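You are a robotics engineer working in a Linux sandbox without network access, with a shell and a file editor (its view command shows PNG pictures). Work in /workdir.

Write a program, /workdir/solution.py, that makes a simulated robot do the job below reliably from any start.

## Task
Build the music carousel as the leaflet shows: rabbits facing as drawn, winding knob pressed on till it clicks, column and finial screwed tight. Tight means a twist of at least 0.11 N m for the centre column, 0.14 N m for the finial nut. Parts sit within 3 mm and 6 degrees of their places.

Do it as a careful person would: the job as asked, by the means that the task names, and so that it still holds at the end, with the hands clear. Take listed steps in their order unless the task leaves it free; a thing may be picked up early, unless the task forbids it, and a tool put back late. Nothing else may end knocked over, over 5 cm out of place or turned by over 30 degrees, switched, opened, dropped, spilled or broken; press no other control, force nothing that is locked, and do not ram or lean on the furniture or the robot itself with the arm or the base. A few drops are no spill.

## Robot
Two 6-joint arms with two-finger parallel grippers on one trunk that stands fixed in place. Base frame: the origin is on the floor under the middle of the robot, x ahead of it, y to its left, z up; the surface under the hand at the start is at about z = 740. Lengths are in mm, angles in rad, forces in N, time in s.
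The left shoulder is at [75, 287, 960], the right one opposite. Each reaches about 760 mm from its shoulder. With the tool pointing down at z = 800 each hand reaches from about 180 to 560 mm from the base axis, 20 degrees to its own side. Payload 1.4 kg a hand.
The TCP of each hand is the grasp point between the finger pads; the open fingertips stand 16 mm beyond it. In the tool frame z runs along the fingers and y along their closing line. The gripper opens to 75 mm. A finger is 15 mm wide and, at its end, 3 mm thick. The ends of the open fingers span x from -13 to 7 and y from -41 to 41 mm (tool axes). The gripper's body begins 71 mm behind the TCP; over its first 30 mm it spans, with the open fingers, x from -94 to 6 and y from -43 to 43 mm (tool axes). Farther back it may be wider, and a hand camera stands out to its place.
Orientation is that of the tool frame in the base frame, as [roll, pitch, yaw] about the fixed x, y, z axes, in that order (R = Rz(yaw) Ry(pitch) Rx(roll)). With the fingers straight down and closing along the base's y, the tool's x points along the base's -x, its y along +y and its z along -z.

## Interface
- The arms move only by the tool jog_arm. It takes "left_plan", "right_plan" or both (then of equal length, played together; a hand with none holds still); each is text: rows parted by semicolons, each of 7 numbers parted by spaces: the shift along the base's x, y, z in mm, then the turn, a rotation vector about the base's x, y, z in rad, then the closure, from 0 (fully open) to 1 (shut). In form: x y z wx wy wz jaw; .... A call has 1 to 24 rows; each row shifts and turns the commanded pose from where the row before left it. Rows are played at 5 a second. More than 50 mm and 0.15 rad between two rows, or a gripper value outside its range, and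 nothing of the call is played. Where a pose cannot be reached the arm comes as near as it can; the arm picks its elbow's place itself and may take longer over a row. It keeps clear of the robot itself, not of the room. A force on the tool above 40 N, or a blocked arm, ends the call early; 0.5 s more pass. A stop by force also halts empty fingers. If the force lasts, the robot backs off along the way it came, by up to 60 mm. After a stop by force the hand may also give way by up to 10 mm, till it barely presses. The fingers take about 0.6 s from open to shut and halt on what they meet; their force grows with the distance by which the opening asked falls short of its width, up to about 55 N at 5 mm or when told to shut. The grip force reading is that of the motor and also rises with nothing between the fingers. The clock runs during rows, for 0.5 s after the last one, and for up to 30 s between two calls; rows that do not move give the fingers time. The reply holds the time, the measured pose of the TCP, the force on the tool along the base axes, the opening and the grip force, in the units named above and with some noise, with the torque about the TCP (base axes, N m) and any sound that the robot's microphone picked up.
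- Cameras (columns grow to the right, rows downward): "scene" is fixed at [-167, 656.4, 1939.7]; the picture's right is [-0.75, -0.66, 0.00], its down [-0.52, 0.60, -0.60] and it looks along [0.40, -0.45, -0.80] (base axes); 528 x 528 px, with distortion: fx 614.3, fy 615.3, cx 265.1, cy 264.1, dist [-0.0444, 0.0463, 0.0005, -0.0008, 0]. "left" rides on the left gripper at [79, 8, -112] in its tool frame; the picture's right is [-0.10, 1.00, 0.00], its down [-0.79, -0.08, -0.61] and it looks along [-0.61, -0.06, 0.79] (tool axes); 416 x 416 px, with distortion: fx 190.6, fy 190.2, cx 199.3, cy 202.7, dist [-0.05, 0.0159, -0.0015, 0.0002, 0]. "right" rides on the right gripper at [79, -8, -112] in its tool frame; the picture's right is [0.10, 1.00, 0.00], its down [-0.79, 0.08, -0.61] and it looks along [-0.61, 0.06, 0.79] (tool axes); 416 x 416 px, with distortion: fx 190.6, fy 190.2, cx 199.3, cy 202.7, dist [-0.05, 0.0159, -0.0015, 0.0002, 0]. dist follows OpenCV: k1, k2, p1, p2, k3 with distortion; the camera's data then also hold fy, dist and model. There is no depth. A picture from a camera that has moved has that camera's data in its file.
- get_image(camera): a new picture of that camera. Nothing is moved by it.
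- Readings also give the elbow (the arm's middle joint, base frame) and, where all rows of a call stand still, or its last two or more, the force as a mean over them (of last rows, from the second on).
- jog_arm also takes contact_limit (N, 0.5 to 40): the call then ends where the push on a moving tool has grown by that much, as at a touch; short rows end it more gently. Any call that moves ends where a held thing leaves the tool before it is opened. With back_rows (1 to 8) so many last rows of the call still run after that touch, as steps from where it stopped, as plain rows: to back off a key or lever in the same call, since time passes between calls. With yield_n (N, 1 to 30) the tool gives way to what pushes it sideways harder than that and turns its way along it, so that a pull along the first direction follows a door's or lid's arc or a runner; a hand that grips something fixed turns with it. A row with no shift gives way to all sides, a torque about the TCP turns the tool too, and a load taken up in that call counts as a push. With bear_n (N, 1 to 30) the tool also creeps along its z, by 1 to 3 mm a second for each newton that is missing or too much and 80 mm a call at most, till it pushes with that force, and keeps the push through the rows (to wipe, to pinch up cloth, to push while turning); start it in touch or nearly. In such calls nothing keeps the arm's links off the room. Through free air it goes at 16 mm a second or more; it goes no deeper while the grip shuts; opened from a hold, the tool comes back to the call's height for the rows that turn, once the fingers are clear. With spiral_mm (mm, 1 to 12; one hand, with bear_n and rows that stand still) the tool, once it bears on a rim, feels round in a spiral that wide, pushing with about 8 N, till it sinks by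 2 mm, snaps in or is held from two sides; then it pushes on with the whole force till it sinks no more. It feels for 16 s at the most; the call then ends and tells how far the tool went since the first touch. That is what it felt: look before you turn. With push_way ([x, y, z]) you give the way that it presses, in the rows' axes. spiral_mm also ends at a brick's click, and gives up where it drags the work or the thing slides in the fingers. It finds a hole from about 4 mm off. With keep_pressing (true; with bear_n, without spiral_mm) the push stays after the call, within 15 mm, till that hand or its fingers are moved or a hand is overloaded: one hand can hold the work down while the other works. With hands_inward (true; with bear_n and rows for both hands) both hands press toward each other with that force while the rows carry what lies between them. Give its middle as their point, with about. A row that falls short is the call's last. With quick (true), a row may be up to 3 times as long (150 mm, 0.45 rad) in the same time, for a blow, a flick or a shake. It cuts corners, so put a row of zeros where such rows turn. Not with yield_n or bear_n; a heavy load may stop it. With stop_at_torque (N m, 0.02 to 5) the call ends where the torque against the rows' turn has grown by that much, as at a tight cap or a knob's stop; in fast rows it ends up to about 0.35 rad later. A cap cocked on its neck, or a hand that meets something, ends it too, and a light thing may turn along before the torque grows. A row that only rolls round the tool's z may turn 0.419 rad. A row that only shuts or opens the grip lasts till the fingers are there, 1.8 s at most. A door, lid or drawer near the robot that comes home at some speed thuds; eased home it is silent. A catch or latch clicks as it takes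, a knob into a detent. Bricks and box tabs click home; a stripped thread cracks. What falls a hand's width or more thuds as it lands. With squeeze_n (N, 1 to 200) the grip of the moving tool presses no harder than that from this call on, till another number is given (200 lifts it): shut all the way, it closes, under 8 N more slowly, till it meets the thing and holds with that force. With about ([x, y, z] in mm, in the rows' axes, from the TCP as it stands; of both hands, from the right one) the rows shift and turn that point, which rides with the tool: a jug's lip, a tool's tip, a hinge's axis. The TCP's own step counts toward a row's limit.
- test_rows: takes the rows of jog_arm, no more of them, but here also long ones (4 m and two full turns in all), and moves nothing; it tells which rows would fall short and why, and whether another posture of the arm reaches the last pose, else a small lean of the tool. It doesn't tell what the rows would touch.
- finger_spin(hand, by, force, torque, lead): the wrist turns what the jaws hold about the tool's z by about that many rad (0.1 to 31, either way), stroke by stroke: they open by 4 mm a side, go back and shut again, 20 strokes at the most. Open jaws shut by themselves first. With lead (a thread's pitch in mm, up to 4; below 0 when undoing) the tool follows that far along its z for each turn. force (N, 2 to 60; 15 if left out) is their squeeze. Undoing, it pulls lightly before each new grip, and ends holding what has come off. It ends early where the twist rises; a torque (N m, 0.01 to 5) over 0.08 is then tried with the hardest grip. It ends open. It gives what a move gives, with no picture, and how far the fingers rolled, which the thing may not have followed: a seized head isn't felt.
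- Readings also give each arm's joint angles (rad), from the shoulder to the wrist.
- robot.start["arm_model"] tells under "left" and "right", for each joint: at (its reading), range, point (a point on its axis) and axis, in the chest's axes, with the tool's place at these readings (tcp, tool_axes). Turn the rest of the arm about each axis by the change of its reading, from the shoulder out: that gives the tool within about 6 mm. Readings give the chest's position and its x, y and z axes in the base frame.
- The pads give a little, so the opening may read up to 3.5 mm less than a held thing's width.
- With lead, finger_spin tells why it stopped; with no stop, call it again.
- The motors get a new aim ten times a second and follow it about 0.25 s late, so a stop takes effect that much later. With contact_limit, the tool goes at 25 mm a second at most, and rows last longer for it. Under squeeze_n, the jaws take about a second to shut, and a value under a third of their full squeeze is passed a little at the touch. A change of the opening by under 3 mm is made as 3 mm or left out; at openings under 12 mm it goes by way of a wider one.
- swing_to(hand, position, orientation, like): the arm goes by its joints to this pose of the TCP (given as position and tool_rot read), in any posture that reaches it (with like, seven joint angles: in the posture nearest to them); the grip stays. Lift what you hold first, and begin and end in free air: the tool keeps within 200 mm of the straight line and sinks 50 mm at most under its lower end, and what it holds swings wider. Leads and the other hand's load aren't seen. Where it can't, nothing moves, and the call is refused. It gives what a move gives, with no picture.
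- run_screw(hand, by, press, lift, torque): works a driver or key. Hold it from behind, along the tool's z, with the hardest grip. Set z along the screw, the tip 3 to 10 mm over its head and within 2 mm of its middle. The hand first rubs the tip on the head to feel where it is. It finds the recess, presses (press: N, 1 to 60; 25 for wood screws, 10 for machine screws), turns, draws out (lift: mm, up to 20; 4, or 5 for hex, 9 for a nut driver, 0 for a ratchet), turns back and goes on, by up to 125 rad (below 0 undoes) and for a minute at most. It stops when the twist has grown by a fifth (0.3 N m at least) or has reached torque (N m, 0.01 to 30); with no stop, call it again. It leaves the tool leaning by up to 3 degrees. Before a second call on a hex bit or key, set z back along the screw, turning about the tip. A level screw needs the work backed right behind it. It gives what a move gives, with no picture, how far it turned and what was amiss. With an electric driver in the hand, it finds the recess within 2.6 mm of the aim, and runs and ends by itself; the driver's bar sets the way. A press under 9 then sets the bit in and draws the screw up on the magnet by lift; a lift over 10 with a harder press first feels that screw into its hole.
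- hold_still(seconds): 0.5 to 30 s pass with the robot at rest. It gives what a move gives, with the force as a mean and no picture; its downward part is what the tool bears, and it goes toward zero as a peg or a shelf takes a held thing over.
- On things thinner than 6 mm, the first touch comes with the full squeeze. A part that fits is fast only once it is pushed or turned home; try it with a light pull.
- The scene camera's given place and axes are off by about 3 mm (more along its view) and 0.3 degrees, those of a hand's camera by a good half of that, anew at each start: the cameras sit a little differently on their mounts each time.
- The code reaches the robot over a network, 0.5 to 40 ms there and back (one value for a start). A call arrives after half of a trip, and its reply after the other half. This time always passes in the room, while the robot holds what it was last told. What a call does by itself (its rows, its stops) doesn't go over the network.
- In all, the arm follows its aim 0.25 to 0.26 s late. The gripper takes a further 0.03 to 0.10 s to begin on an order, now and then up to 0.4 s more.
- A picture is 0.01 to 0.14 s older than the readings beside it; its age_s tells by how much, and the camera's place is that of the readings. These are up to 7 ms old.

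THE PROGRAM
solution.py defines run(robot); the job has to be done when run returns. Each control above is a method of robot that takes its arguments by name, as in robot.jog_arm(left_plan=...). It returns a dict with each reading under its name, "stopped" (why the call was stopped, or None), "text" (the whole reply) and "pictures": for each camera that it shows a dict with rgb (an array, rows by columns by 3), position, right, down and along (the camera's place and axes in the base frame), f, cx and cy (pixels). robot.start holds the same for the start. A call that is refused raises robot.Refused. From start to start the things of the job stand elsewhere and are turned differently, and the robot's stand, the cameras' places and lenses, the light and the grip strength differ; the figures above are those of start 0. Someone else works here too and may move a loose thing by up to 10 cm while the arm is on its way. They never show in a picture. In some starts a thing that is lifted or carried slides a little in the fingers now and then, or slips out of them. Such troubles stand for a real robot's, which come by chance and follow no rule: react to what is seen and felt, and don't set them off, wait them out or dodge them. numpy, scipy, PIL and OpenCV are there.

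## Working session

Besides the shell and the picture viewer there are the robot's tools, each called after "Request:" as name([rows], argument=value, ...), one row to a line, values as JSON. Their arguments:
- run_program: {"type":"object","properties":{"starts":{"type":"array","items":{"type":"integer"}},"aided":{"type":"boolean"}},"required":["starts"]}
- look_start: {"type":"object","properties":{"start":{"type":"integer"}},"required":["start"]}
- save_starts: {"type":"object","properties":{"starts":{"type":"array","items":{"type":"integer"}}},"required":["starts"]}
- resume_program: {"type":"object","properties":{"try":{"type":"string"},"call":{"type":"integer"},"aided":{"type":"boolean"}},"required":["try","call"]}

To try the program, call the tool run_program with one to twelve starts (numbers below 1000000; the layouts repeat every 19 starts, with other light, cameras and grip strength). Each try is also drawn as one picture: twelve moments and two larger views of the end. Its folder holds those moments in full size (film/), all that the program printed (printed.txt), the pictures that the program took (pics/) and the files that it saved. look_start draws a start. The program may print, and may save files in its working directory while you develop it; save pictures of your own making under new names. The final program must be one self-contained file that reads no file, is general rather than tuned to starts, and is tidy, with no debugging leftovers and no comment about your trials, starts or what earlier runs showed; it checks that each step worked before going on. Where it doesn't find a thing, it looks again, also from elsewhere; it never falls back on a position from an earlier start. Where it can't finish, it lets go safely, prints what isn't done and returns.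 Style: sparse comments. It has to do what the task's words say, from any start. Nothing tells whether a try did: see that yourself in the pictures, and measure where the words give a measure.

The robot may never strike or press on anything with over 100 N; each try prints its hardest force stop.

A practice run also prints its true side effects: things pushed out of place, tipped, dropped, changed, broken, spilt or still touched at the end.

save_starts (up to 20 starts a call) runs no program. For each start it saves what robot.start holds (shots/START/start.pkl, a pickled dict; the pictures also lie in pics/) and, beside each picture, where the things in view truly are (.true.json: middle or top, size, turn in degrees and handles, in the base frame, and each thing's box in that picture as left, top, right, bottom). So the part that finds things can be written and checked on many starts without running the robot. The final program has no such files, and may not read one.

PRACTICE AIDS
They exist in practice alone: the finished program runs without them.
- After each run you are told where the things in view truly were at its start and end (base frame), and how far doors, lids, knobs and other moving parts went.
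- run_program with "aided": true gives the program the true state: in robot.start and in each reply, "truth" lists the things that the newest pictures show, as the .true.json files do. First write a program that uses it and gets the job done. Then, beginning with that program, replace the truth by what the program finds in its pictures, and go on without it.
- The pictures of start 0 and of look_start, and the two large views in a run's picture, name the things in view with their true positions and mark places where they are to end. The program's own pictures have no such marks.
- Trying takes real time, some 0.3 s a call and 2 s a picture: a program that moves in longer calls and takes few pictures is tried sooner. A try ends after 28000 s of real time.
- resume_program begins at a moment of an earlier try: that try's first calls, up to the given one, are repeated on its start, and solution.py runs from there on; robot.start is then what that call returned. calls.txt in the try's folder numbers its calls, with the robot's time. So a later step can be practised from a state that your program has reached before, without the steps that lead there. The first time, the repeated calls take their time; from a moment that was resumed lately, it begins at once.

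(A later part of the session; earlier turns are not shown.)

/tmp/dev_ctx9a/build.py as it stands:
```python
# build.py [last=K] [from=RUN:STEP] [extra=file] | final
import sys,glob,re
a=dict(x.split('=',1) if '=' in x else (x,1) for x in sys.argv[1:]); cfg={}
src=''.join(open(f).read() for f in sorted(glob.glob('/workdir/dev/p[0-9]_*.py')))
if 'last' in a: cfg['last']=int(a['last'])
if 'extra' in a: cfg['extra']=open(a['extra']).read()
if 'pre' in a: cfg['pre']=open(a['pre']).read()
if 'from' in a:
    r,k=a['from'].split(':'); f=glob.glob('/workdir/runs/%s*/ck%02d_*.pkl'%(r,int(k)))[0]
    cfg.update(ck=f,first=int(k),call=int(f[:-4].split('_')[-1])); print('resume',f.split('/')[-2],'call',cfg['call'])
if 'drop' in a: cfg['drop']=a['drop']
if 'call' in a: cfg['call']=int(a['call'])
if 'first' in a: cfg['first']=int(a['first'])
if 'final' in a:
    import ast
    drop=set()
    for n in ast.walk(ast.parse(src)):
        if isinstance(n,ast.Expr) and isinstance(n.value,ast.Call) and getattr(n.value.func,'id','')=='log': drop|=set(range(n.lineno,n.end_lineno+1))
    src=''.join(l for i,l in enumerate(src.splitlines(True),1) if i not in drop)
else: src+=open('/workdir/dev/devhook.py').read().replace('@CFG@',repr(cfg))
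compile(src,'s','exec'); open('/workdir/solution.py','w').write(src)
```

```bash
cd /workdir && wc dev/p*.py dev/devhook.py dev/build.py && cat dev/p0_head.py dev/p2_parts.py
```

```text
    93    280   1989 dev/p0_head.py
   127    970   6381 dev/p1_shape.py
   115   1020   6484 dev/p2_parts.py
   136    949   6853 dev/p3_view.py
    73    439   2913 dev/p4_kin.py
   194   1135   9365 dev/p5_world.py
   229   1663  12694 dev/p6_find.py
   175   1011   8653 dev/p7_arm.py
   754   4576  38640 dev/p8_job.py
    15     38    414 dev/p9_run.py
    18     77    860 dev/pi.py
    26    109   1692 dev/pl.py
    58    150   5303 dev/pm.py
   102    662   5842 dev/devhook.py
    21     96   1196 dev/build.py
  2136  13175 109279 total
"""Builds the music carousel of the leaflet, guided by models fitted to the pictures."""
from collections import namedtuple
from copy import copy
from functools import cached_property, lru_cache
from itertools import product

import cv2
import numpy as np
from scipy.linalg import block_diag
from scipy.spatial import ConvexHull
from scipy.spatial.transform import Rotation

TABLE = 740.0
PLATFORM = (155.0, 905.0)  # the front and the top of the robot's own body
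DEG = np.pi / 180


# ---------------------------------------------------------------- poses

def rot(v):
    return cv2.Rodrigues(np.array(v, float))[0]


def rotvec(R):
    return Rotation.from_matrix(R).as_rotvec()


def pose(R, p):
    T = np.eye(4)
    T[:3, :3], T[:3, 3] = R, p
    return T


def at(x=0.0, y=0.0, z=0.0, yaw=0.0):
    return pose(rot([0, 0, yaw]), [x, y, z])


def inv(T):
    return pose(T[:3, :3].T, -T[:3, :3].T @ T[:3, 3])


def apply(T, P):
    return np.asarray(P, float) @ T[:3, :3].T + T[:3, 3]


def yaw_of(T):
    return np.arctan2(T[1, 0] - T[0, 1], T[0, 0] + T[1, 1])


def lean(T):
    return np.arccos(np.clip(T[2, 2], -1, 1))


def lies(T):
    return lean(T) > 50 * DEG


def above(T, height):
    return at(z=height) @ T


def upright(T):
    return at(*T[:3, 3], yaw_of(T))


def flat(R):
    """R, tipped till the axis that is nearest to the vertical is vertical."""
    k = np.abs(R[2]).argmax()
    return rot(np.cross(R[:, k], [0, 0, np.sign(R[2, k])])) @ R


def wrap(a, period=2 * np.pi):
    return (a + period / 2) % period - period / 2


def nudged(T, d):
    """T shifted by d[:3] and turned by d[3:] about its own origin, in the outer axes."""
    return pose(rot(d[3:]) @ T[:3, :3], T[:3, 3] + d[:3])


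def gap(A, B):
    """The nudge that takes B to A."""
    return np.r_[A[:3, 3] - B[:3, 3], rotvec(A[:3, :3] @ B[:3, :3].T)]


def norm(v):
    return float(np.linalg.norm(v))


def unit(v):
    return v / np.maximum(np.linalg.norm(v, axis=-1, keepdims=True), 1e-9)




# ---------------------------------------------------------------- the kit and the gripper

PINE, WALNUT, MAPLE, BARK = (205, 172, 118), (92, 62, 48), (185, 145, 85), (60, 42, 30)
BRASS, STEEL, AMBER, WHITE = (190, 138, 35), (135, 124, 108), (215, 148, 30), (215, 210, 195)
GREEN, FIR, PINK, BLUE, SLATE = (135, 190, 115), (38, 95, 48), (200, 105, 130), (100, 120, 135), (80, 95, 108)
DARK = (45, 44, 40)

SPINDLE, PIN, SHAFT = (20, 0), (-28, -17), (-58, -28)
TREES = ((-74, 18), (-52, 55))
SADDLES = [at(yaw=k * np.pi / 2) @ at(0, -36) for k in range(4)]
SOCKETS = [at(yaw=(k + 0.5) * np.pi / 2) @ at(49) for k in range(4)]

# What lies where on each tray.
LAYOUT = {
    "base tray": [("movement", 115, -105), ("large gear", -45, -95), ("small gear", 40, -100), ("deck", -50, 60),
                  ("tree", 110, 20), ("tree", 110, 90), ("knob", -125, -100)],
    "top tray": [("turntable", -85, 75), ("column", 122, -110), ("canopy", 60, 75), ("finial", 130, -15)]
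    + [("rabbit", -115 + 65 * k, -45) for k in range(4)] + [("pole", -115 + 55 * k, -110) for k in range(4)],
}


def tray_shape(name):
    s = Shape().box(BLUE, 312, 292, 0, 5, edges=False)
    rim = [(0, 0), (0, 10.1), (1.2, 11.3), (2.8, 11.3), (4, 10.1), (4, 0)]
    for side in (-1, 1):
        s.block(BLUE, [(end * 146, side * (150 - u), z) for u, z in rim for end in (-1, 1)])
        s.block(BLUE, [(side * (160 - u), end * 136, z) for u, z in rim for end in (-1, 1)])
    s.lines = [(p, q) for p, q in s.lines if norm(p - q) > 50]
    cups = {"tree": (8, 5, 5, 13.5), "pole": (8, 5.4, 5, 17), "column": (15, 12.4, 5, 14.7)}
    for kind, x, y in LAYOUT[name]:
        if kind in cups:
            s.tube(SLATE, *cups[kind], x, y)
        elif kind == "rabbit":
            s.frame(SLATE, 27, 13.2, 2.3, 5, 12, at(x, y))
    return s


def kit_shapes():
    S = {name: tray_shape(name) for name in LAYOUT}
    s = S["case"] = Shape().frame(WALNUT, 174, 134, 8, 0, 44).box(WALNUT, 174, 134, 0, 8)
    s.turned(BRASS, [(7.8, 8), (7.8, 26), (3.7, 26), (3.7, 88.5), (2.2, 90), (0, 90)], *SPINDLE)
    s.turned(BRASS, [(4.9, 8), (4.9, 26), (2.7, 26), (2.7, 39), (1.7, 40), (0, 40)], *PIN)
    s.frame(MAPLE, 44.5, 36.9, 2.4, 8, 12.5, at(*SHAFT))
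    s = S["movement"] = Shape().box((85, 80, 75), 41.2, 33.4, 0, 15.2).box(STEEL, 41.1, 33.3, 15, 15.25, edges=False)
    s.tube(BRASS, 10, 0, 18, 21.8).turned((170, 160, 145), [(2.9, 21.8), (2.9, 55.5), (1.9, 56.5), (0, 56.5)])
    S["small gear"] = Shape().turned(WHITE, [(21.5, 0), (21.5, 3.9), (7.9, 3.9)]).tube(WHITE, 7.9, 2.7, 3.9, 15)
    S["large gear"] = Shape().turned(AMBER, [(29, 0), (29, 3.7), (9.2, 3.7)]).tube(AMBER, 9.2, 4.2, 3.7, 15)
    s = S["deck"] = Shape().box(GREEN, 190, 150, 6, 11).tube(MAPLE, 12.9, 4.3, 11, 22, *SPINDLE)
    s.turned((30, 40, 25), [(4.4, 11.02), (0, 11.02)], *SHAFT)
    for place in TREES:
        s.tube(BARK, 7.8, 4, 11, 19, *place)
    s = S["tree"] = Shape().turned(BARK, [(0, 0), (4.2, 0), (4.2, 16)], creases=())
    s.turned(FIR, [(4.2, 16), (9, 16), (11.3, 20), (11.3, 33.5), (5, 46.8), (0, 49)], creases=(1,))
    s = S["knob"] = Shape().turned(BRASS, [(3, 0), (11.1, 0), (11.1, 15.4), (9.7, 17), (0, 17)])
    s.turned(BARK, [(0, 0), (3, 0)], creases=())
    s = S["turntable"] = Shape().turned((150, 85, 85), [(58.1, 0), (58.1, 6)])
    s.turned(MAPLE, [(58.1, 6), (11, 6)], creases=()).tube(MAPLE, 11, 4.1, 6, 18)
    for saddle, socket in zip(SADDLES, SOCKETS):
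        s.frame(PINK, 24.9, 11, 3.1, 6, 12.8, saddle).tube(BRASS, 7.1, 3.9, 6, 16.4, *socket[:2, 3])
    s = S["column"] = Shape().turned(PINK, [(10.9, 58), (10.9, 71.6), (3.9, 71.6)])
    s.turned(PINK, [(0, 0), (10.9, 0)], creases=())
    bands = (0, 12, 18, 32, 38, 52, 58)
    for k in range(6):
        s.turned(WHITE if k % 2 else PINK, [(10.9, bands[k]), (10.9, bands[k + 1])], creases=(0,))
    s.turned((140, 100, 25), [(3.9, 71.6), (3.9, 94.4), (2.9, 95.4), (0, 95.4)], creases=(1,))
    s = S["rabbit"] = Shape().box((165, 125, 65), 24.2, 9.7, 0, 11.6).box(PINK, 9, 10.7, 22, 30.4, at(-3.8))
    for outline in ([(-12.5, 12), (-13, 24), (-9, 29.5), (2, 30), (10.5, 24), (10, 12)],
                    [(-13, 15), (-18, 18), (-18, 20), (-13, 21.5)],
                    [(2, 30), (5, 33.5), (10.5, 35), (14, 33.5), (18, 29.5), (17.5, 26.5), (10.5, 24)],
                    [(5, 33.5), (2.5, 43), (4, 45), (9.5, 44.5), (10.5, 35)]):
        s.block(WHITE, [(x, y, z) for x, z in outline for y in (-5, 5)])
    S["pole"] = Shape().turned(BRASS, [(0, 0), (3.6, 0), (3.6, 67.2), (2.8, 68), (0, 68)], creases=(1, 2))
    s = S["canopy"] = Shape().turned((210, 160, 165), [(60, 0), (60, 10.8), (11.2, 24.6)])
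    s.tube(PINK, 11.2, 4.2, 24.6, 34.8)
    S["finial"] = Shape().turned(BRASS, [(0, 0), (10.3, 0), (10.3, 11.7), (2.4, 25.4), (0, 25.4)])
    return S


SHAPES = kit_shapes()

# A finger's sections in the tool frame: z, x of the back edge, y of the inner and of the outer face.
FINGER = np.array([(13.6, -4, -0.2, 2.7), (0, -19.1, 0.4, 5.2), (-12, -28.6, 0.9, 7.2), (-30, -43.6, 1.6, 14.5),
                   (-42, -53.3, 2.1, 19.6), (-50, -68, 2.5, 22.9), (-56, -94, 2.7, 23.7), (-63.3, -94, 3, 24.5)])
FRONT, TIP = 6.5, 16.0


def finger_shape(side, carriage):
    s = Shape()
    levels = [[(x, side * y, z) for x in (FRONT, back) for y in ys] for z, back, *ys in FINGER]
    for lower, upper in zip(levels, levels[1:]):
        s.block(DARK, lower + upper)
    if carriage:
        s.box(DARK, 48.5, 60.6, -69.5, -63.2, at(-19.8, -5.2 * side))
    return s


def palm_shape(side):
    s = Shape().box(DARK, 86, 81.6, -80, -70.6, at(-45, -2.7 * side)).box(DARK, 70, 73.4, -86.9, -80, at(-43.4))
    return s.turned(DARK, [(28.4, -170), (28.4, -86.9)], -44)


@lru_cache(64)
def gripper_points(opening):
    """Points over the fingers, the palm, the wrist and the camera, to keep clear of things."""
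    P = []
    for z in np.arange(TIP, -65, -4):
        back, inner, outer = (np.interp(-z, -FINGER[:, 0], FINGER[:, k]) for k in (1, 2, 3))
        P += [(x, side * (opening / 2 + y), z) for side in (-1, 1) for y in (inner, outer)
              for x in np.linspace(back, FRONT, int((FRONT - back) / 6) + 2)]
    P += [(x, y, z) for x in np.linspace(-94, 6, 14) for y in np.linspace(-43, 43, 12) for z in (-64, -100)]
    P += [(x, y, z) for x in (-110, -44, 10) for y in (-45, 0, 45) for z in (-140, -190)]
    P += [(x, y, z) for x in (20, 45, 65, 80, 98) for y in (-22, 0, 22) for z in (-98, -130)]
    return np.array(P)
```

```bash
cd /workdir && cat dev/p8_job.py
```

```text
# ---------------------------------------------------------------- the job

# How a part is held: its width there, where the fingers close, how low their tips go, and how hard they press.
HOLDS = {
    "case": (8, (91, 0), 22, 25),
    "movement": (6, (0, 0), 34, 40), "large gear": (18.4, (0, 0), 5.5, 25), "small gear": (15.8, (0, 0), 5.5, 25),
    "deck": (25.7, SPINDLE, 12.3, 30), "tree": (22.6, (0, 0), 17, 25), "knob": (22.2, (0, 0), 4, 25),
    "turntable": (22, (0, 0), 8, 30), "column": (21.8, (0, 0), 50, 30), "rabbit": (10, (0, 0), 23, 35),
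    "pole": (7.2, (0, 0), 50, 50), "canopy": (22.4, (0, 0), 25.5, 30), "finial": (20.6, (0, 0), 2.5, 30),
}
# How a part that lies on its side is held, best first: its width there, and how far along it.
SIDE_HOLDS = {
    "movement": [(6, z) for z in (45, 36)], "tree": [(22.6, z) for z in (27, 22, 32)], "knob": [(22.2, 9)],
    "rabbit": [(10, 28), (24.2, 5), (10, 20), (24.2, 3.5)], "finial": [(20.6, 6)],
    "column": [(21.8, z) for z in (58, 66, 44, 28, 10)], "pole": [(7.2, z) for z in (54, 61, 44, 33, 20, 8)],
}
# How far above its seat a part first meets it, and above which height it isn't down.
ENTRIES = {
    "movement": (4.6, 2.4), "large gear": (64, 4), "small gear": (14, 4), "deck": (50, 2.8), "tree": (8, 3.5),
    "knob": (12.5, 5), "turntable": (30, 3.5), "column": (8, 4), "rabbit": (7, 3), "pole": (10.4, 4),
    "canopy": (43, 3), "finial": (3, 1.8),
}
# Where a part is aimed, try after try: ahead, to the left and turned.
AIMS = ((0, 0, 0), (0, 0, 0), (1.3, 0, 1), (-1.3, 0, -1), (0, 1.2, -1), (0, -1.2, 1), (2.4, 0, 0), (-2.4, 0, 0))
DECK_EDGE = ((83, 63), (83, -63), (-83, -63), (-35, -65))
TIGHT = {"column": 0.11, "finial": 0.14}
FREE_TURNING = ("tree", "knob", "column", "pole", "finial")
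SLIDE = np.array([1, 0.2, 3, 0.5 * DEG, 3 * DEG, 4 * DEG])
CREEP = np.array([0.15, 0.05, 0.15, 0.1 * DEG, 0.35 * DEG, 0.3 * DEG])
Way = namedtuple("Way", "cost arm hold width seat", defaults=(np.inf, None, None, None, None))


def hold_pose(x, y, floor, yaw, tilt):
    """The tool's pose in a part's frame, with the pads' ends on the line x, y and their lowest corner at floor."""
    R = tool_axes(yaw, tilt)
    low = (np.array([(FRONT, 0, 14), (2, 0, TIP), (-4, 0, TIP), (-19, 0, 0)]) @ R.T)[:, 2].min()
    return pose(R, [*((x, y) - (R @ [-1.5, 0, 10])[:2]), floor - low])


def opening_for(T, width):
    return width + (9 if lies(T) else 14)


def opening_after(kind, width):
    """How far the fingers open to let go. A rabbit's nose and tail stand out over its base."""
    return width + (10 if kind != "rabbit" else 7 if width < 20 else 22)


def side_holds(kind, T):
    heading, lowest = np.arctan2(T[1, 2], T[0, 2]), apply(T, SHAPES[kind].outline)[:, 2].min()
    for rank, (width, place) in enumerate(SIDE_HOLDS[kind]):
        x, y, z = apply(T, [0, 0, place])
        rolls, depths = (0, -14, 14) if width > 20 else (0,), (7,)
        if kind == "rabbit":
            across = (at(yaw=-heading) @ T)[1:3, int(width < 20)]
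            rolls, depths = [wrap(np.arctan2(across[1], across[0]), np.pi) / DEG], (4.5, 2)
        for roll, depth, yaw, tilt in product(rolls, depths, (0, np.pi), (-38, -32, -15, 0, 14, 25, 34, 40)):
            hold = (inv(T) @ at(x, y, z, heading) @ pose(rot([roll * DEG, 0, 0]), np.zeros(3))
                    @ hold_pose(0, 0, -min(z - lowest - 1, depth, 7 - abs(roll) / 5), yaw, tilt * DEG))
            if abs(roll) < 30 and SHAPES[kind].distance(apply(hold, gripper_points(width + 4))).min() > 0:
                yield hold, width, (tilt / 30) ** 2 + (roll / 8) ** 2 + rank / 2 + (depths[0] - depth) / 2


def holds_for(kind, T):
    """The ways to hold a part that is at T: the tool's pose on it, the width between the fingers and a cost."""
    width, (x, y), floor, _ = HOLDS[kind]
    if kind == "case":
        return [(hold_pose(side * x, y, floor, np.pi / 2, tilt * DEG), width, (tilt / 15) ** 2 + (y / 50) ** 2)
                for side in (-1, 1) for y in (-40, -20, 0) for tilt in (0, 10, 20, 30)]
    if lies(T):
        return list(side_holds(kind, T))
    yaws, shifts = ((0, 180), (0, -5, 5)) if kind == "rabbit" else (range(0, 360, 15), (0,))
    return [(hold_pose(x + shift, y, floor, yaw * DEG, tilt * DEG), width, (tilt / 14) ** 2 + (shift / 8) ** 2)
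            for yaw in yaws for shift in shifts for tilt in range(-28, 43, 7)]


def turned(parent, local, step=30):
    """A seat, turned every way about its axis."""
    return [Thing("seat", parent, local @ at(yaw=turn * DEG)) for turn in range(0, 360, step)]


def heading_of(tool):
    return np.arctan2(-tool[1, 0], -tool[0, 0])


def base_of(arm):
    return np.array([60, -300 * SIDE[arm.hand], 0])


def strain(arm, T, lift):
    """How awkward it is for an arm to be at T and above it."""
    q = np.array([joints(arm.hand, above(T, h)) for h in (0, lift)])
    room = np.minimum(q - LOW, HIGH - q).min(0)
    if room.min() < 0.01:
        return np.inf
    return 12 * (np.maximum(0.37 - room, 0) ** 2).sum() + 0.35 * q[0, 5] ** 2 + q[0, 4] ** 2


class Job:
    def __init__(self, robot):
        self.robot, self.world = robot, World()
        self.arms = [Arm(robot, self.world, hand) for hand in SIDE]
        self.scene = self.world.enrol(Thing("camera", None, View(robot.start["pictures"]["scene"]).given),
                                      spread(3.5, 4, 0.3, 0.3))
        self.parts, self.bodies, self.known, self.origins = {}, [], [], {}
        self.ends = table_ends(self.first_views())
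        for name in ("case", *LAYOUT):
            body = self.world.enrol(Thing(name, None, at(z=TABLE)), np.zeros(6))
            self.bodies.append(body)
            for kind, x, y in LAYOUT.get(name, ()):
                part = self.world.enrol(Thing(kind, body, at(x, y, 5)), spread(0.4, yaw=0.5))
                self.parts.setdefault(kind, []).append(part)
        self.case = self.bodies[0]

    def first_views(self):
        return [(view, view.given) for view in map(View, self.robot.start["pictures"].values())]

    # -------- moving about

    def nearest(self, spot):
        return min(self.arms, key=lambda arm: norm((spot - base_of(arm))[:2]))

    def travel(self, arm, T, margin=18):
        """Goes to T over whatever stands between."""
        P, start = gripper_points(max(arm.opening, 75 * (1 - arm.jaw))), arm.pose()
        if arm.held:
            P = np.vstack([P, apply(arm.held.local, arm.held.shape.outline)])
        for height in np.arange(min(start[2, 3], T[2, 3]), 1060, 12):
            ends = [above(end, max(height - end[2, 3], 0)) for end in (start, T)]
            a, b = (reach(arm.hand, end, PADS) for end in ends)
            count = int(norm(start[:3, 3] - T[:3, 3]) / 20 + np.abs(a - b).max() / 0.3) + 2
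            if all(self.world.clearance(apply(forward(arm.hand, a + (b - a) * u), P), [arm.held]) > margin
                   for u in np.linspace(0, 1, count)):
                break
        up = arm.straight(start, ends[0], 20) if height > start[2, 3] + 1 else []
        down = arm.straight(ends[1], T, 16) if height > T[2, 3] + 1 else []
        arm.follow(up + arm.arc(a, b) + down)

    def park(self, arm):
        """Draws an arm in and turns it aside, but not past the table's end."""
        fits = [a for a in np.arange(0, 1.5, 0.05) if 285 * np.sin(a) + 48 * np.cos(a) < self.ends[arm.hand] - 340]
        heading = -SIDE[arm.hand] * max(fits, default=0)
        T = pose(tool_axes(heading, 0), base_of(arm) + [175 * np.cos(heading), 175 * np.sin(heading), 985])
        if norm(gap(T, arm.pose())[:3]) > 25:
            self.travel(arm, T)

    def open_wide(self, arm):
        while self.world.clearance(apply(arm.pose(), gripper_points(75))) < 10 and arm.pose()[2, 3] < 960:
            arm.line(above(arm.pose(), 30), 9)
        arm.jaw = 0.0

    def settle(self, arm, goal, point, within, pace=6.0):
        """Moves till a point of the tool lies where goal() wants it, going by the readings."""
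        for _ in range(3):
            arm.line(goal(), pace, point)
            miss = apply(goal(), point) - apply(arm.pose(), point)
            log("  settle", miss)
            if norm(miss * [1, 1, 0.4]) < within:
                break
        if norm(miss) > 12:
            raise Trouble(f"the {arm.hand} arm doesn't get to where it should")

    def align(self, arm, goal, point, within, tries=3):
        """The same, going by pictures."""
        for _ in range(tries):
            self.settle(arm, goal, point, 0.8 * within)
            self.look(arm)
            miss = apply(goal(), point) - apply(arm.pose(), point)
            log("align", miss)
            if norm(miss * [1, 1, 0.4]) < within:
                break

    # -------- seeing

    def look(self, arm, ignored=None):
        """Takes a picture, and follows what has been pushed aside or has slid in the fingers."""
        view = arm.look(ignored=ignored)
        sight = (view, arm.camera, arm.gripper)
        for body in self.bodies:
            shown, seen = self.world.matched(body)
            if body.parent is None and shown > 150 and seen < 0.45 * shown:
                log("poor", body.kind, shown, seen)
                if not self.world.recheck(*sight, body, spread(5, yaw=4), 1.4) and seen < 0.25 * shown:
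                    self.world.recheck(*sight, body, spread(30, yaw=12), 2)
        if arm.held and arm.held.seen < 0.4 and arm.held.kind != "pole":
            self.world.recheck(*sight, arm.held, SLIDE, 1.8, 0.55, PADS)
        return view

    def overview(self):
        for arm in self.arms:
            self.park(arm)
        return View(self.robot.get_image(camera="scene")["pictures"]["scene"])

    def survey(self):
        log("ends", self.ends)
        view = self.overview()
        for body in self.bodies:
            self.find(body, view, self.first_views())

    def fits(self, body, view, camera, screens, cameras, sigma):
        """Whether a picture bears out where the pictures of cameras put the case or a tray."""
        saved = self.world.save()
        self.world.put(body, None, locate(self.world.family(body), cameras), sigma)
        self.world.observe(view, camera, self.world.family(body), screens)
        shown, seen = self.world.matched(body)
        log("located", body.kind, body.local[:2, 3], yaw_of(body.local) / DEG, shown, seen)
        if seen > 0.55 * shown + 10:
            return True
        self.world.restore(saved)
        return False

    def find(self, body, view, others):
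        """Finds the case or a tray in the scene camera's picture, or else looks for it with the hands."""
        scene = [(view, self.scene.pose())]
        if (self.fits(body, view, self.scene, (), scene, spread(10, yaw=3))
                or self.fits(body, view, self.scene, (), scene + others, spread(20, yaw=7))):
            return
        guess = locate(self.world.family(body), scene + others)[:3, 3]
        for spot in (guess, *([500, y, TABLE] for y in (0, -300, 300, -600))):
            arm = self.nearest(spot)
            if abs(spot[1]) < self.ends[arm.hand] - 150:
                self.ready(arm, spot)
                self.travel(arm, self.viewpoint(arm, spot, 0, 0.3, 1000))
                view = arm.look()
                if self.fits(body, view, arm.camera, arm.gripper, [(view, arm.camera.pose())], spread(14, yaw=5)):
                    return
        raise Trouble(f"the {body.kind} can't be found")

    def viewpoint(self, arm, spot, turn=0.0, tilt=0.0, z=950):
        """A pose from which a spot shows between the fingers, from a side that is turned off the arm's way."""
        base = base_of(arm)
        heading = np.arctan2(*(spot - base)[1::-1]) + turn
        way = (spot - base)[:2] - 50 * np.array([np.cos(heading), np.sin(heading)])
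        out = np.clip(norm(way), 190, 400)
        tilt += np.clip((norm(way) - out) / 250, 0, 0.4)
        T = pose(tool_axes(heading, tilt), base + [*(out * unit(way)), z])
        while self.world.clearance(apply(T, gripper_points(75))) < 25:
            T = above(T, 10)
        return T

    def beside(self, arm, part):
        """A pose from which a part shows from another side than now."""
        T = above(arm.pose(), 15)
        pivot = at(*part.pose()[:3, 3])
        ways = [pivot @ at(yaw=turn) @ inv(pivot) @ T for turn in (-0.9, -0.6, 0.6, 0.9)] + [T]
        return min(ways, key=lambda U: min(strain(arm, U, 0), 50) + 20 * (U is T))

    def ready(self, arm, spot):
        """Clears the way for an arm. At its first use it views the kit from three sides, which shows its errors."""
        for other in self.arms:
            if other is not arm:
                self.park(other)
        if arm not in self.known:
            for turn, tilt, z in ((0, 0, 950), (0.5, 0.25, 930), (-0.5, 0.1, 910)):
                self.travel(arm, self.viewpoint(arm, spot, turn, tilt, z))
                arm.look(calibrate=True)
            self.known.append(arm)

    # -------- taking hold

    def choose(self, part, start, seats, rise):
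        """The arm, hold and seat that are easiest to reach at both ends and leave the gripper clear."""
        def crowding(T, hold, opening):
            P = gripper_points(opening)
            room = min(self.world.clearance(apply(above(T @ hold, h), P), [part]) for h in (3 * lies(T), 15))
            return 3 * max(4 - room, 0) + 0.05 * max(12 - room, 0) if room > 0.5 else np.inf

        def hidden(way):
            T = way.seat.pose()
            sight = np.linspace(T[:3, 3], (T @ way.hold @ way.arm.mount)[:3, 3], 25) + [0, 0, 12]
            return part.kind == "pole" and self.world.clearance(sight, [part, way.seat.parent]) < 6
        best = Way()
        firsts = [Way(cost + strain(arm, start @ hold, 25 if lies(start) else 60), arm, hold, width)
                  for hold, width, cost in holds_for(part.kind, start) for arm in self.arms]
        for cost, arm, hold, width, _ in sorted(firsts, key=lambda way: way.cost):
            if cost >= best.cost:
                break
            ways = [Way(cost + 1.5 * strain(arm, seat.pose() @ hold, rise), arm, hold, width, seat) for seat in seats]
            ways = sorted((way for way in ways if way.cost < best.cost), key=lambda way: way.cost)
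            tight = crowding(start, hold, opening_for(start, width)) if ways else 0
            for way in ways:
                if way.cost + tight < best.cost:
                    end = crowding(way.seat.pose(), hold, max(opening_after(part.kind, width) - 4, width + 6))
                    total = way.cost + max(tight, end) + 2 * hidden(way)
                    best = way._replace(cost=total) if total < best.cost else best
        return best

    def confirm(self, arm, part):
        """Checks that a part is where it's expected. It, or its tray, may have been pushed a little."""
        self.world.loosen(part, spread(1, yaw=1))
        view = self.look(arm)
        sight = (view, arm.camera, arm.gripper)
        log("seen", part.kind, part.seen, part.shown, Comparison(view, arm, part).presence(part.pose()))
< truncated lines 296-461 >
...ence(part.pose()))
            self.travel(arm, self.beside(arm, part))
            view = self.look(arm)
        if part.seen < 0.5:
            self.world.recheck(view, arm.camera, arm.gripper, part, spread(2.5, 4, 6, 8), 1.5, 0.5)
        off = gap(part.local, local)
        log("placed", part.kind, off * [1, 1, 1, 57, 57, 57], part.seen, part.shown, Comparison(view, arm, part).presence(part.pose()))
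        if part.seen < 0.4 and part.seen + Comparison(view, arm, part).presence(part.pose()) < 0.4:
            raise Trouble(f"the {part.kind} has left its seat")
        ray = unit(part.pose()[:3, 3] - arm.camera.pose()[:3, 3]) @ seat.parent.pose()[:3, :3]
        if off[2] > down + 0.5 or norm(np.cross(off[:3], ray)) > 3.5 or lean(part.local) > 7 * DEG:
            raise Trouble(f"the {part.kind} isn't down in its seat")
        if part.kind == "turntable" and abs(off[5]) > 4 * DEG:
            raise Trouble("the turntable is turned")
        self.world.put(part, seat.parent, local, spread(0.5, 0.4, 1.5 if part.kind == "pole" else 0.5, 2.5))
        self.world.observe(view, arm.camera, [part], arm.gripper)

    def mount(self, part, parent, local):
        entry, down = ENTRIES[part.kind]
        seats = turned(parent, local, 30 if part.kind in FREE_TURNING else 360)
        if lies(part.pose()) and part.kind not in ("knob", "finial"):
            self.stand_up(part)
        way = self.plan(part, seats, entry + 20)
        self.carry(part, way, entry)
        self.insert(way.arm, way.seat, entry, down)
        if part.kind == "knob":
            self.press_home(way.arm)
        if part.kind == "pole":
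            self.straighten(way.arm, parent)
        self.leave(way.arm, way.seat, down)
        if part.kind == "knob" and not way.arm.clicked:
            raise Trouble("the knob hasn't clicked")

    def screw_on(self, part, parent, local):
        now = inv(parent.pose()) @ part.pose()
        off = now[:3, 3] - local[:3, 3]
        if norm(off[:2]) < 2.5 and -9 < off[2] < 2.5 and lean(now) < 7 * DEG:
            self.world.put(part, parent, above(local, off[2]), spread(0.5, 1, 0.5))
        else:
            self.mount(part, parent, local)
        self.tighten(part)

    def tighten(self, part):
        """Turns a part clockwise, stroke by stroke, till the fingers slip on it at more than the twist asked for."""
        width, floor = HOLDS[part.kind][0], {"column": 50, "finial": 3.5}[part.kind]
        arm = self.nearest(part.pose()[:3, 3])
        self.ready(arm, part.pose()[:3, 3])
        heading = np.arctan2(*(part.pose()[:3, 3] - base_of(arm))[1::-1])
        squeeze, idle = 30, None

        def grasp(turn, height=0.0):
            return pose(tool_axes(heading - turn, 0), apply(part.pose(), [0, 0, floor + TIP + height]))

        def stroke(a, b, push=0.0):
            load = np.array([0, 0, -push, 0, 0, 0])
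            turns = np.linspace(a, b, int(abs(b - a) / 0.143) + 2)[1:]
            return [(reach(arm.hand, grasp(turn), PADS), load) for turn in turns]
        arm.jaw = 1 - (width + 14) / 75
        self.travel(arm, grasp(-1.65, 45))
        for count in range(20):
            self.align(arm, lambda: grasp(-1.65), PADS, 1.3, 2)
            arm.grip(0, squeeze)
            log("stroke", count, arm.opening, part.local[:3, 3], part.seen)
            if abs(arm.opening - width + 1) > 3:
                raise Trouble(f"the {part.kind} isn't between the fingers")
            arm.touching, turn = True, -1.65
            while turn < 1.3:
                free = arm.follow(stroke(turn, 1.6, 1), 1, stop_at_torque=0.17)
                turn = wrap(heading - heading_of(arm.pose()))
                log("turned", turn, free, arm.reply[arm.hand + "_moment"], (arm.pose() - grasp(turn))[:3, 3])
                if idle is None:
                    idle = np.clip(arm.twist(), 0.03, 0.08)
                    log("idle", idle)
                if free and arm.reply[arm.hand + "_moment"][2] < idle + 0.08:
                    break
                for _ in range(4):
                    arm.follow(stroke(turn, turn + 0.05) + stroke(turn + 0.05, turn + 0.1))
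                    turn, twist = turn + 0.1, arm.twist()
                    log("twist", twist, squeeze, arm.reply[arm.hand + "_grasp_force"])
                    if twist > idle + 0.02 + 1.15 * TIGHT[part.kind]:
                        arm.relax()
                        arm.grip(width + 14)
                        arm.line(above(arm.pose(), 45), 9)
                        self.world.loosen(self.case, spread(2, yaw=3))
                        self.look(arm)
                        log("tight", part.local[:3, 3], part.seen)
                        return
                    if twist < idle + 0.05:
                        break
                    squeeze += 9
                    arm.grip(0, squeeze)
            arm.relax()
            arm.grip(width + 14)
            self.world.loosen(part, spread(0.1, 0.7, 0.3))
            arm.follow(stroke(turn, -1.65))
        raise Trouble(f"the {part.kind} doesn't come tight")

    # -------- putting things right

    def free_spots(self, part):
        """The free pieces of the trays, the handiest first."""
        disc = np.array([(u * np.cos(a), u * np.sin(a), 12) for a in np.arange(16) * np.pi / 8
                         for u in np.linspace(5, part.shape.ball[1] + 8, 5)])
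        spots = [(tray, at(x, y, 5)) for tray in self.bodies[1:] for x in range(-100, 101, 25)
                 for y in range(-90, 91, 30)]

        def effort(tray, spot):
            places = (tray.pose() @ spot)[:3, 3], part.pose()[:3, 3]
            return min(sum(norm((place - base_of(arm))[:2]) for place in places) for arm in self.arms)
        found = []
        for tray, spot in sorted(spots, key=lambda s: effort(*s)):
            if (all(other is not tray or norm(U - spot) > 60 for other, U in found) and len(found) < 5
                    and self.world.clearance(apply(tray.pose() @ spot, disc), [part]) > 5):
                found.append((tray, spot))
        return found

    def stands(self, part):
        """Where a part can be stood upright: in an empty cup, or on a free piece of a tray. For a rabbit the
        gripper may have to reach below it, which it can at the deck's edge."""
        spots = [(tray, at(x, y, 5)) for tray in self.bodies[1:] for kind, x, y in LAYOUT[tray.kind] if kind == part.kind
                 and self.world.clearance(apply(tray.pose(), [[x, y, 25]]), [part]) > 3]
        if part.kind not in ("tree", "pole"):
            spots = self.free_spots(part)
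        if part.kind == "rabbit":
            spots += [(self.parts["deck"][0], at(x, y, 14)) for x, y in DECK_EDGE]
        return [seat for base, spot in spots for seat in turned(base, spot, 30)]

    def stand_up(self, part):
        stands = self.stands(part)
        if part.kind == "pole":
            ends = [part.pose(), part.pose() @ pose(rot([np.pi, 0, 0]), 2 * part.shape.ball[0])]
            T = min(ends, key=lambda T: self.choose(part, T, stands, 30).cost)
            self.world.rest(part, T, spread(1, 1, 1, 2))
        self.put_by(part, self.plan(part, stands, 30))

    def plan(self, part, seats, rise):
        """The way to carry a part to one of the seats. Where that helps, the part is first put down turned."""
        direct = self.choose(part, part.pose(), seats, rise)
        best, T = Way(direct.cost - 4), pose(flat(part.pose()[:3, :3]), np.zeros(3))
        T[:3, 3] = -np.r_[apply(T, part.shape.ball[0])[:2], apply(T, part.shape.outline)[:, 2].min()]
        for tray, spot in self.free_spots(part) if direct.cost > 14 else ():
            for stand in turned(tray, spot, 30):
                stand.local = stand.local @ T
                first = self.choose(part, part.pose(), [stand], 30)
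                if first.cost < best.cost:
                    total = first.cost + self.choose(part, stand.pose(), seats, rise).cost
                    best = first._replace(cost=total) if total < best.cost else best
            if best.cost < 18:
                break
        if best.arm:
            self.put_by(part, best)
            direct = self.choose(part, part.pose(), seats, rise)
        if not direct.arm:
            raise Trouble(f"there is no way to carry the {part.kind}")
        return direct

    def put_by(self, part, way):
        self.carry(part, way, 12)
        self.put_down(way.arm, way.seat)
        way.arm.line(above(way.arm.pose(), 45), 9)
        if not self.sighted(part, [part.pose()]):
            raise Trouble(f"the {part.kind} hasn't stayed where it was put")

    def put_down(self, arm, seat):
        try:
            self.insert(arm, seat, 13, 3)
        finally:
            if arm.held:
                self.release(arm, seat.parent, seat.local, spread(2, 0.5, 1, 4))

    def back_off(self, arm):
        """Lifts a hand away. What it still holds goes back to where it came from."""
        arm.touching = False
        if arm.held is self.case:
            self.set_down_case(arm)
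        elif arm.held:
            arm.line(above(arm.pose(), 15), 5)
            origin = self.origins[arm.held]
            self.travel(arm, above(origin.pose() @ inv(arm.held.local), 32))
            self.look(arm)
            self.put_down(arm, origin)
        elif arm.jaw == 1:
            arm.grip(arm.opening + 10)
        if self.world.clearance(apply(arm.pose(), gripper_points(arm.opening))) < 30:
            arm.line(above(arm.pose(), 50), 9)

    def sighted(self, part, guesses):
        """Views the place of the first guess from three sides, and tells whether the part was found there."""
        was, middle, comparisons = part.pose(), part.shape.ball[0], []
        spot = apply(guesses[0], middle)
        arm = self.nearest(spot)
        self.world.put(part, None, guesses[0], np.zeros(6))
        self.ready(arm, spot)
        self.open_wide(arm)
        for turn in (0.85, 0, -0.85):
            self.travel(arm, self.viewpoint(arm, spot, turn, 0, spot[2] + 60))
            comparisons.append(Comparison(self.look(arm, part), arm, part))
        guesses = guesses + [T for c in comparisons for T in c.guesses(guesses[:1])]
        T = identify(self.world, part, comparisons, [T for T in guesses if norm(apply(T, middle) - spot) < 45])
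        log("sighted", part.kind, T is not None and (apply(T, middle), lean(T) / DEG))
        if T is None:
            self.world.put(part, None, was, np.zeros(6))
        else:
            self.world.rest(part, T, spread(1, 1, 1, 2))
        return T is not None

    def seek(self, part):
        """Looks for a part: where it was last and where it came from, then farther and farther off."""
        places = [part.pose(), self.origins.get(part, part).pose()]
        ys = [body.pose()[1, 3] for body in self.bodies]
        left, right = max(ys) + 190, min(ys) - 190
        near = [T[:3, 3] for T in places]
        far = [np.array([x, y, TABLE]) for x in (290, 430, 560) for y in np.arange(right + 60, left - 30, 150)]
        far.sort(key=lambda spot: sum(norm(spot - place) for place in near))
        self.world.put(part, None, at(), np.zeros(6))
        middle, refuted = part.shape.ball[0], []
        for turn, spot in [(turn, spot) for turn in (0, 0.7) for spot in near] + [(0, spot) for spot in far]:
            arm = self.nearest(spot)
            for _ in range(3 if abs(spot[1]) < self.ends[arm.hand] - 100 else 0):
                self.ready(arm, spot)
                self.open_wide(arm)
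                self.travel(arm, self.viewpoint(arm, spot, turn, 0, 900))
                view = self.look(arm)
                guesses = [T for T in Comparison(view, arm, part).guesses(places)
                           if right < T[1, 3] < left and all(norm(apply(T, middle) - p) > 25 for p in refuted)]
                log("guesses", [(apply(T, middle).round(), round(lean(T) / DEG)) for T in guesses[:3]])
                if not guesses:
                    break
                if self.sighted(part, guesses):
                    return
                refuted.append(apply(guesses[0], middle))
        self.world.put(part, None, places[0], np.zeros(6))
        raise Trouble(f"the {part.kind} can't be found")

    def recover(self, part):
        """Frees the hands, and finds the case, the trays and the part anew."""
        for arm in self.arms:
            self.back_off(arm)
        view = self.overview()
        for body in self.bodies:
            self.world.observe(view, self.scene, self.world.family(body))
            shown, seen = self.world.matched(body)
            log("check", body.kind, shown, seen)
            if seen < 0.4 * shown + 10:
                self.find(body, view, [])
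        if part is not self.case:
            self.seek(part)

    def attempt(self, step, part, *place):
        for tries in range(5):
            try:
                if tries:
                    self.recover(part)
                return step(part, *place)
            except Trouble as trouble:
                log("TROUBLE", trouble)
                if tries == 4:
                    raise

    def withdraw(self):
        """Puts back what a hand holds, or else lets go of it where it is, and takes the hands away."""
        for arm in self.arms:
            for move in (self.back_off, self.let_go, self.park):
                try:
                    move(arm)
                except (Trouble, self.robot.Refused) as trouble:
                    print(f"While the hands were being freed, {trouble}.")

    def let_go(self, arm):
        if arm.held:
            room = self.world.clearance(apply(arm.held.pose(), arm.held.shape.outline), [arm.held])
            arm.line(above(arm.pose(), -max(room - 3, 0)), 4)
            self.release(arm, None, arm.held.pose(), np.zeros(6))
            arm.line(above(arm.pose(), 50), 9)

    def steps(self):
        P = self.parts
        case, deck, table, canopy = self.case, P["deck"][0], P["turntable"][0], P["canopy"][0]
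        yield self.draw_case, case
        yield self.mount, P["movement"][0], case, at(*SHAFT, 8)
        yield self.mount, P["large gear"][0], case, at(*SPINDLE, 26)
        yield self.mount, P["small gear"][0], case, at(*PIN, 26)
        yield self.mount, deck, case, at(0, 0, 38)
        for tree, place in zip(P["tree"], TREES):
            yield self.mount, tree, deck, at(*place, 11)
        yield self.mount, P["knob"][0], deck, at(*SHAFT, 14)
        yield self.mount, table, deck, at(*SPINDLE, 22)
        yield self.screw_on, P["column"][0], deck, at(*SPINDLE, 44)
        for rabbit, saddle in zip(P["rabbit"], SADDLES):
            yield self.mount, rabbit, table, saddle @ pose(rot([4 * DEG, 0, 0]), [0, 0, 6])
        for pole, socket in zip(P["pole"], SOCKETS):
            yield self.mount, pole, table, socket @ at(z=6)
        yield self.mount, canopy, deck, at(*SPINDLE, 92)
        yield self.screw_on, P["finial"][0], canopy, at(z=41.5)
```

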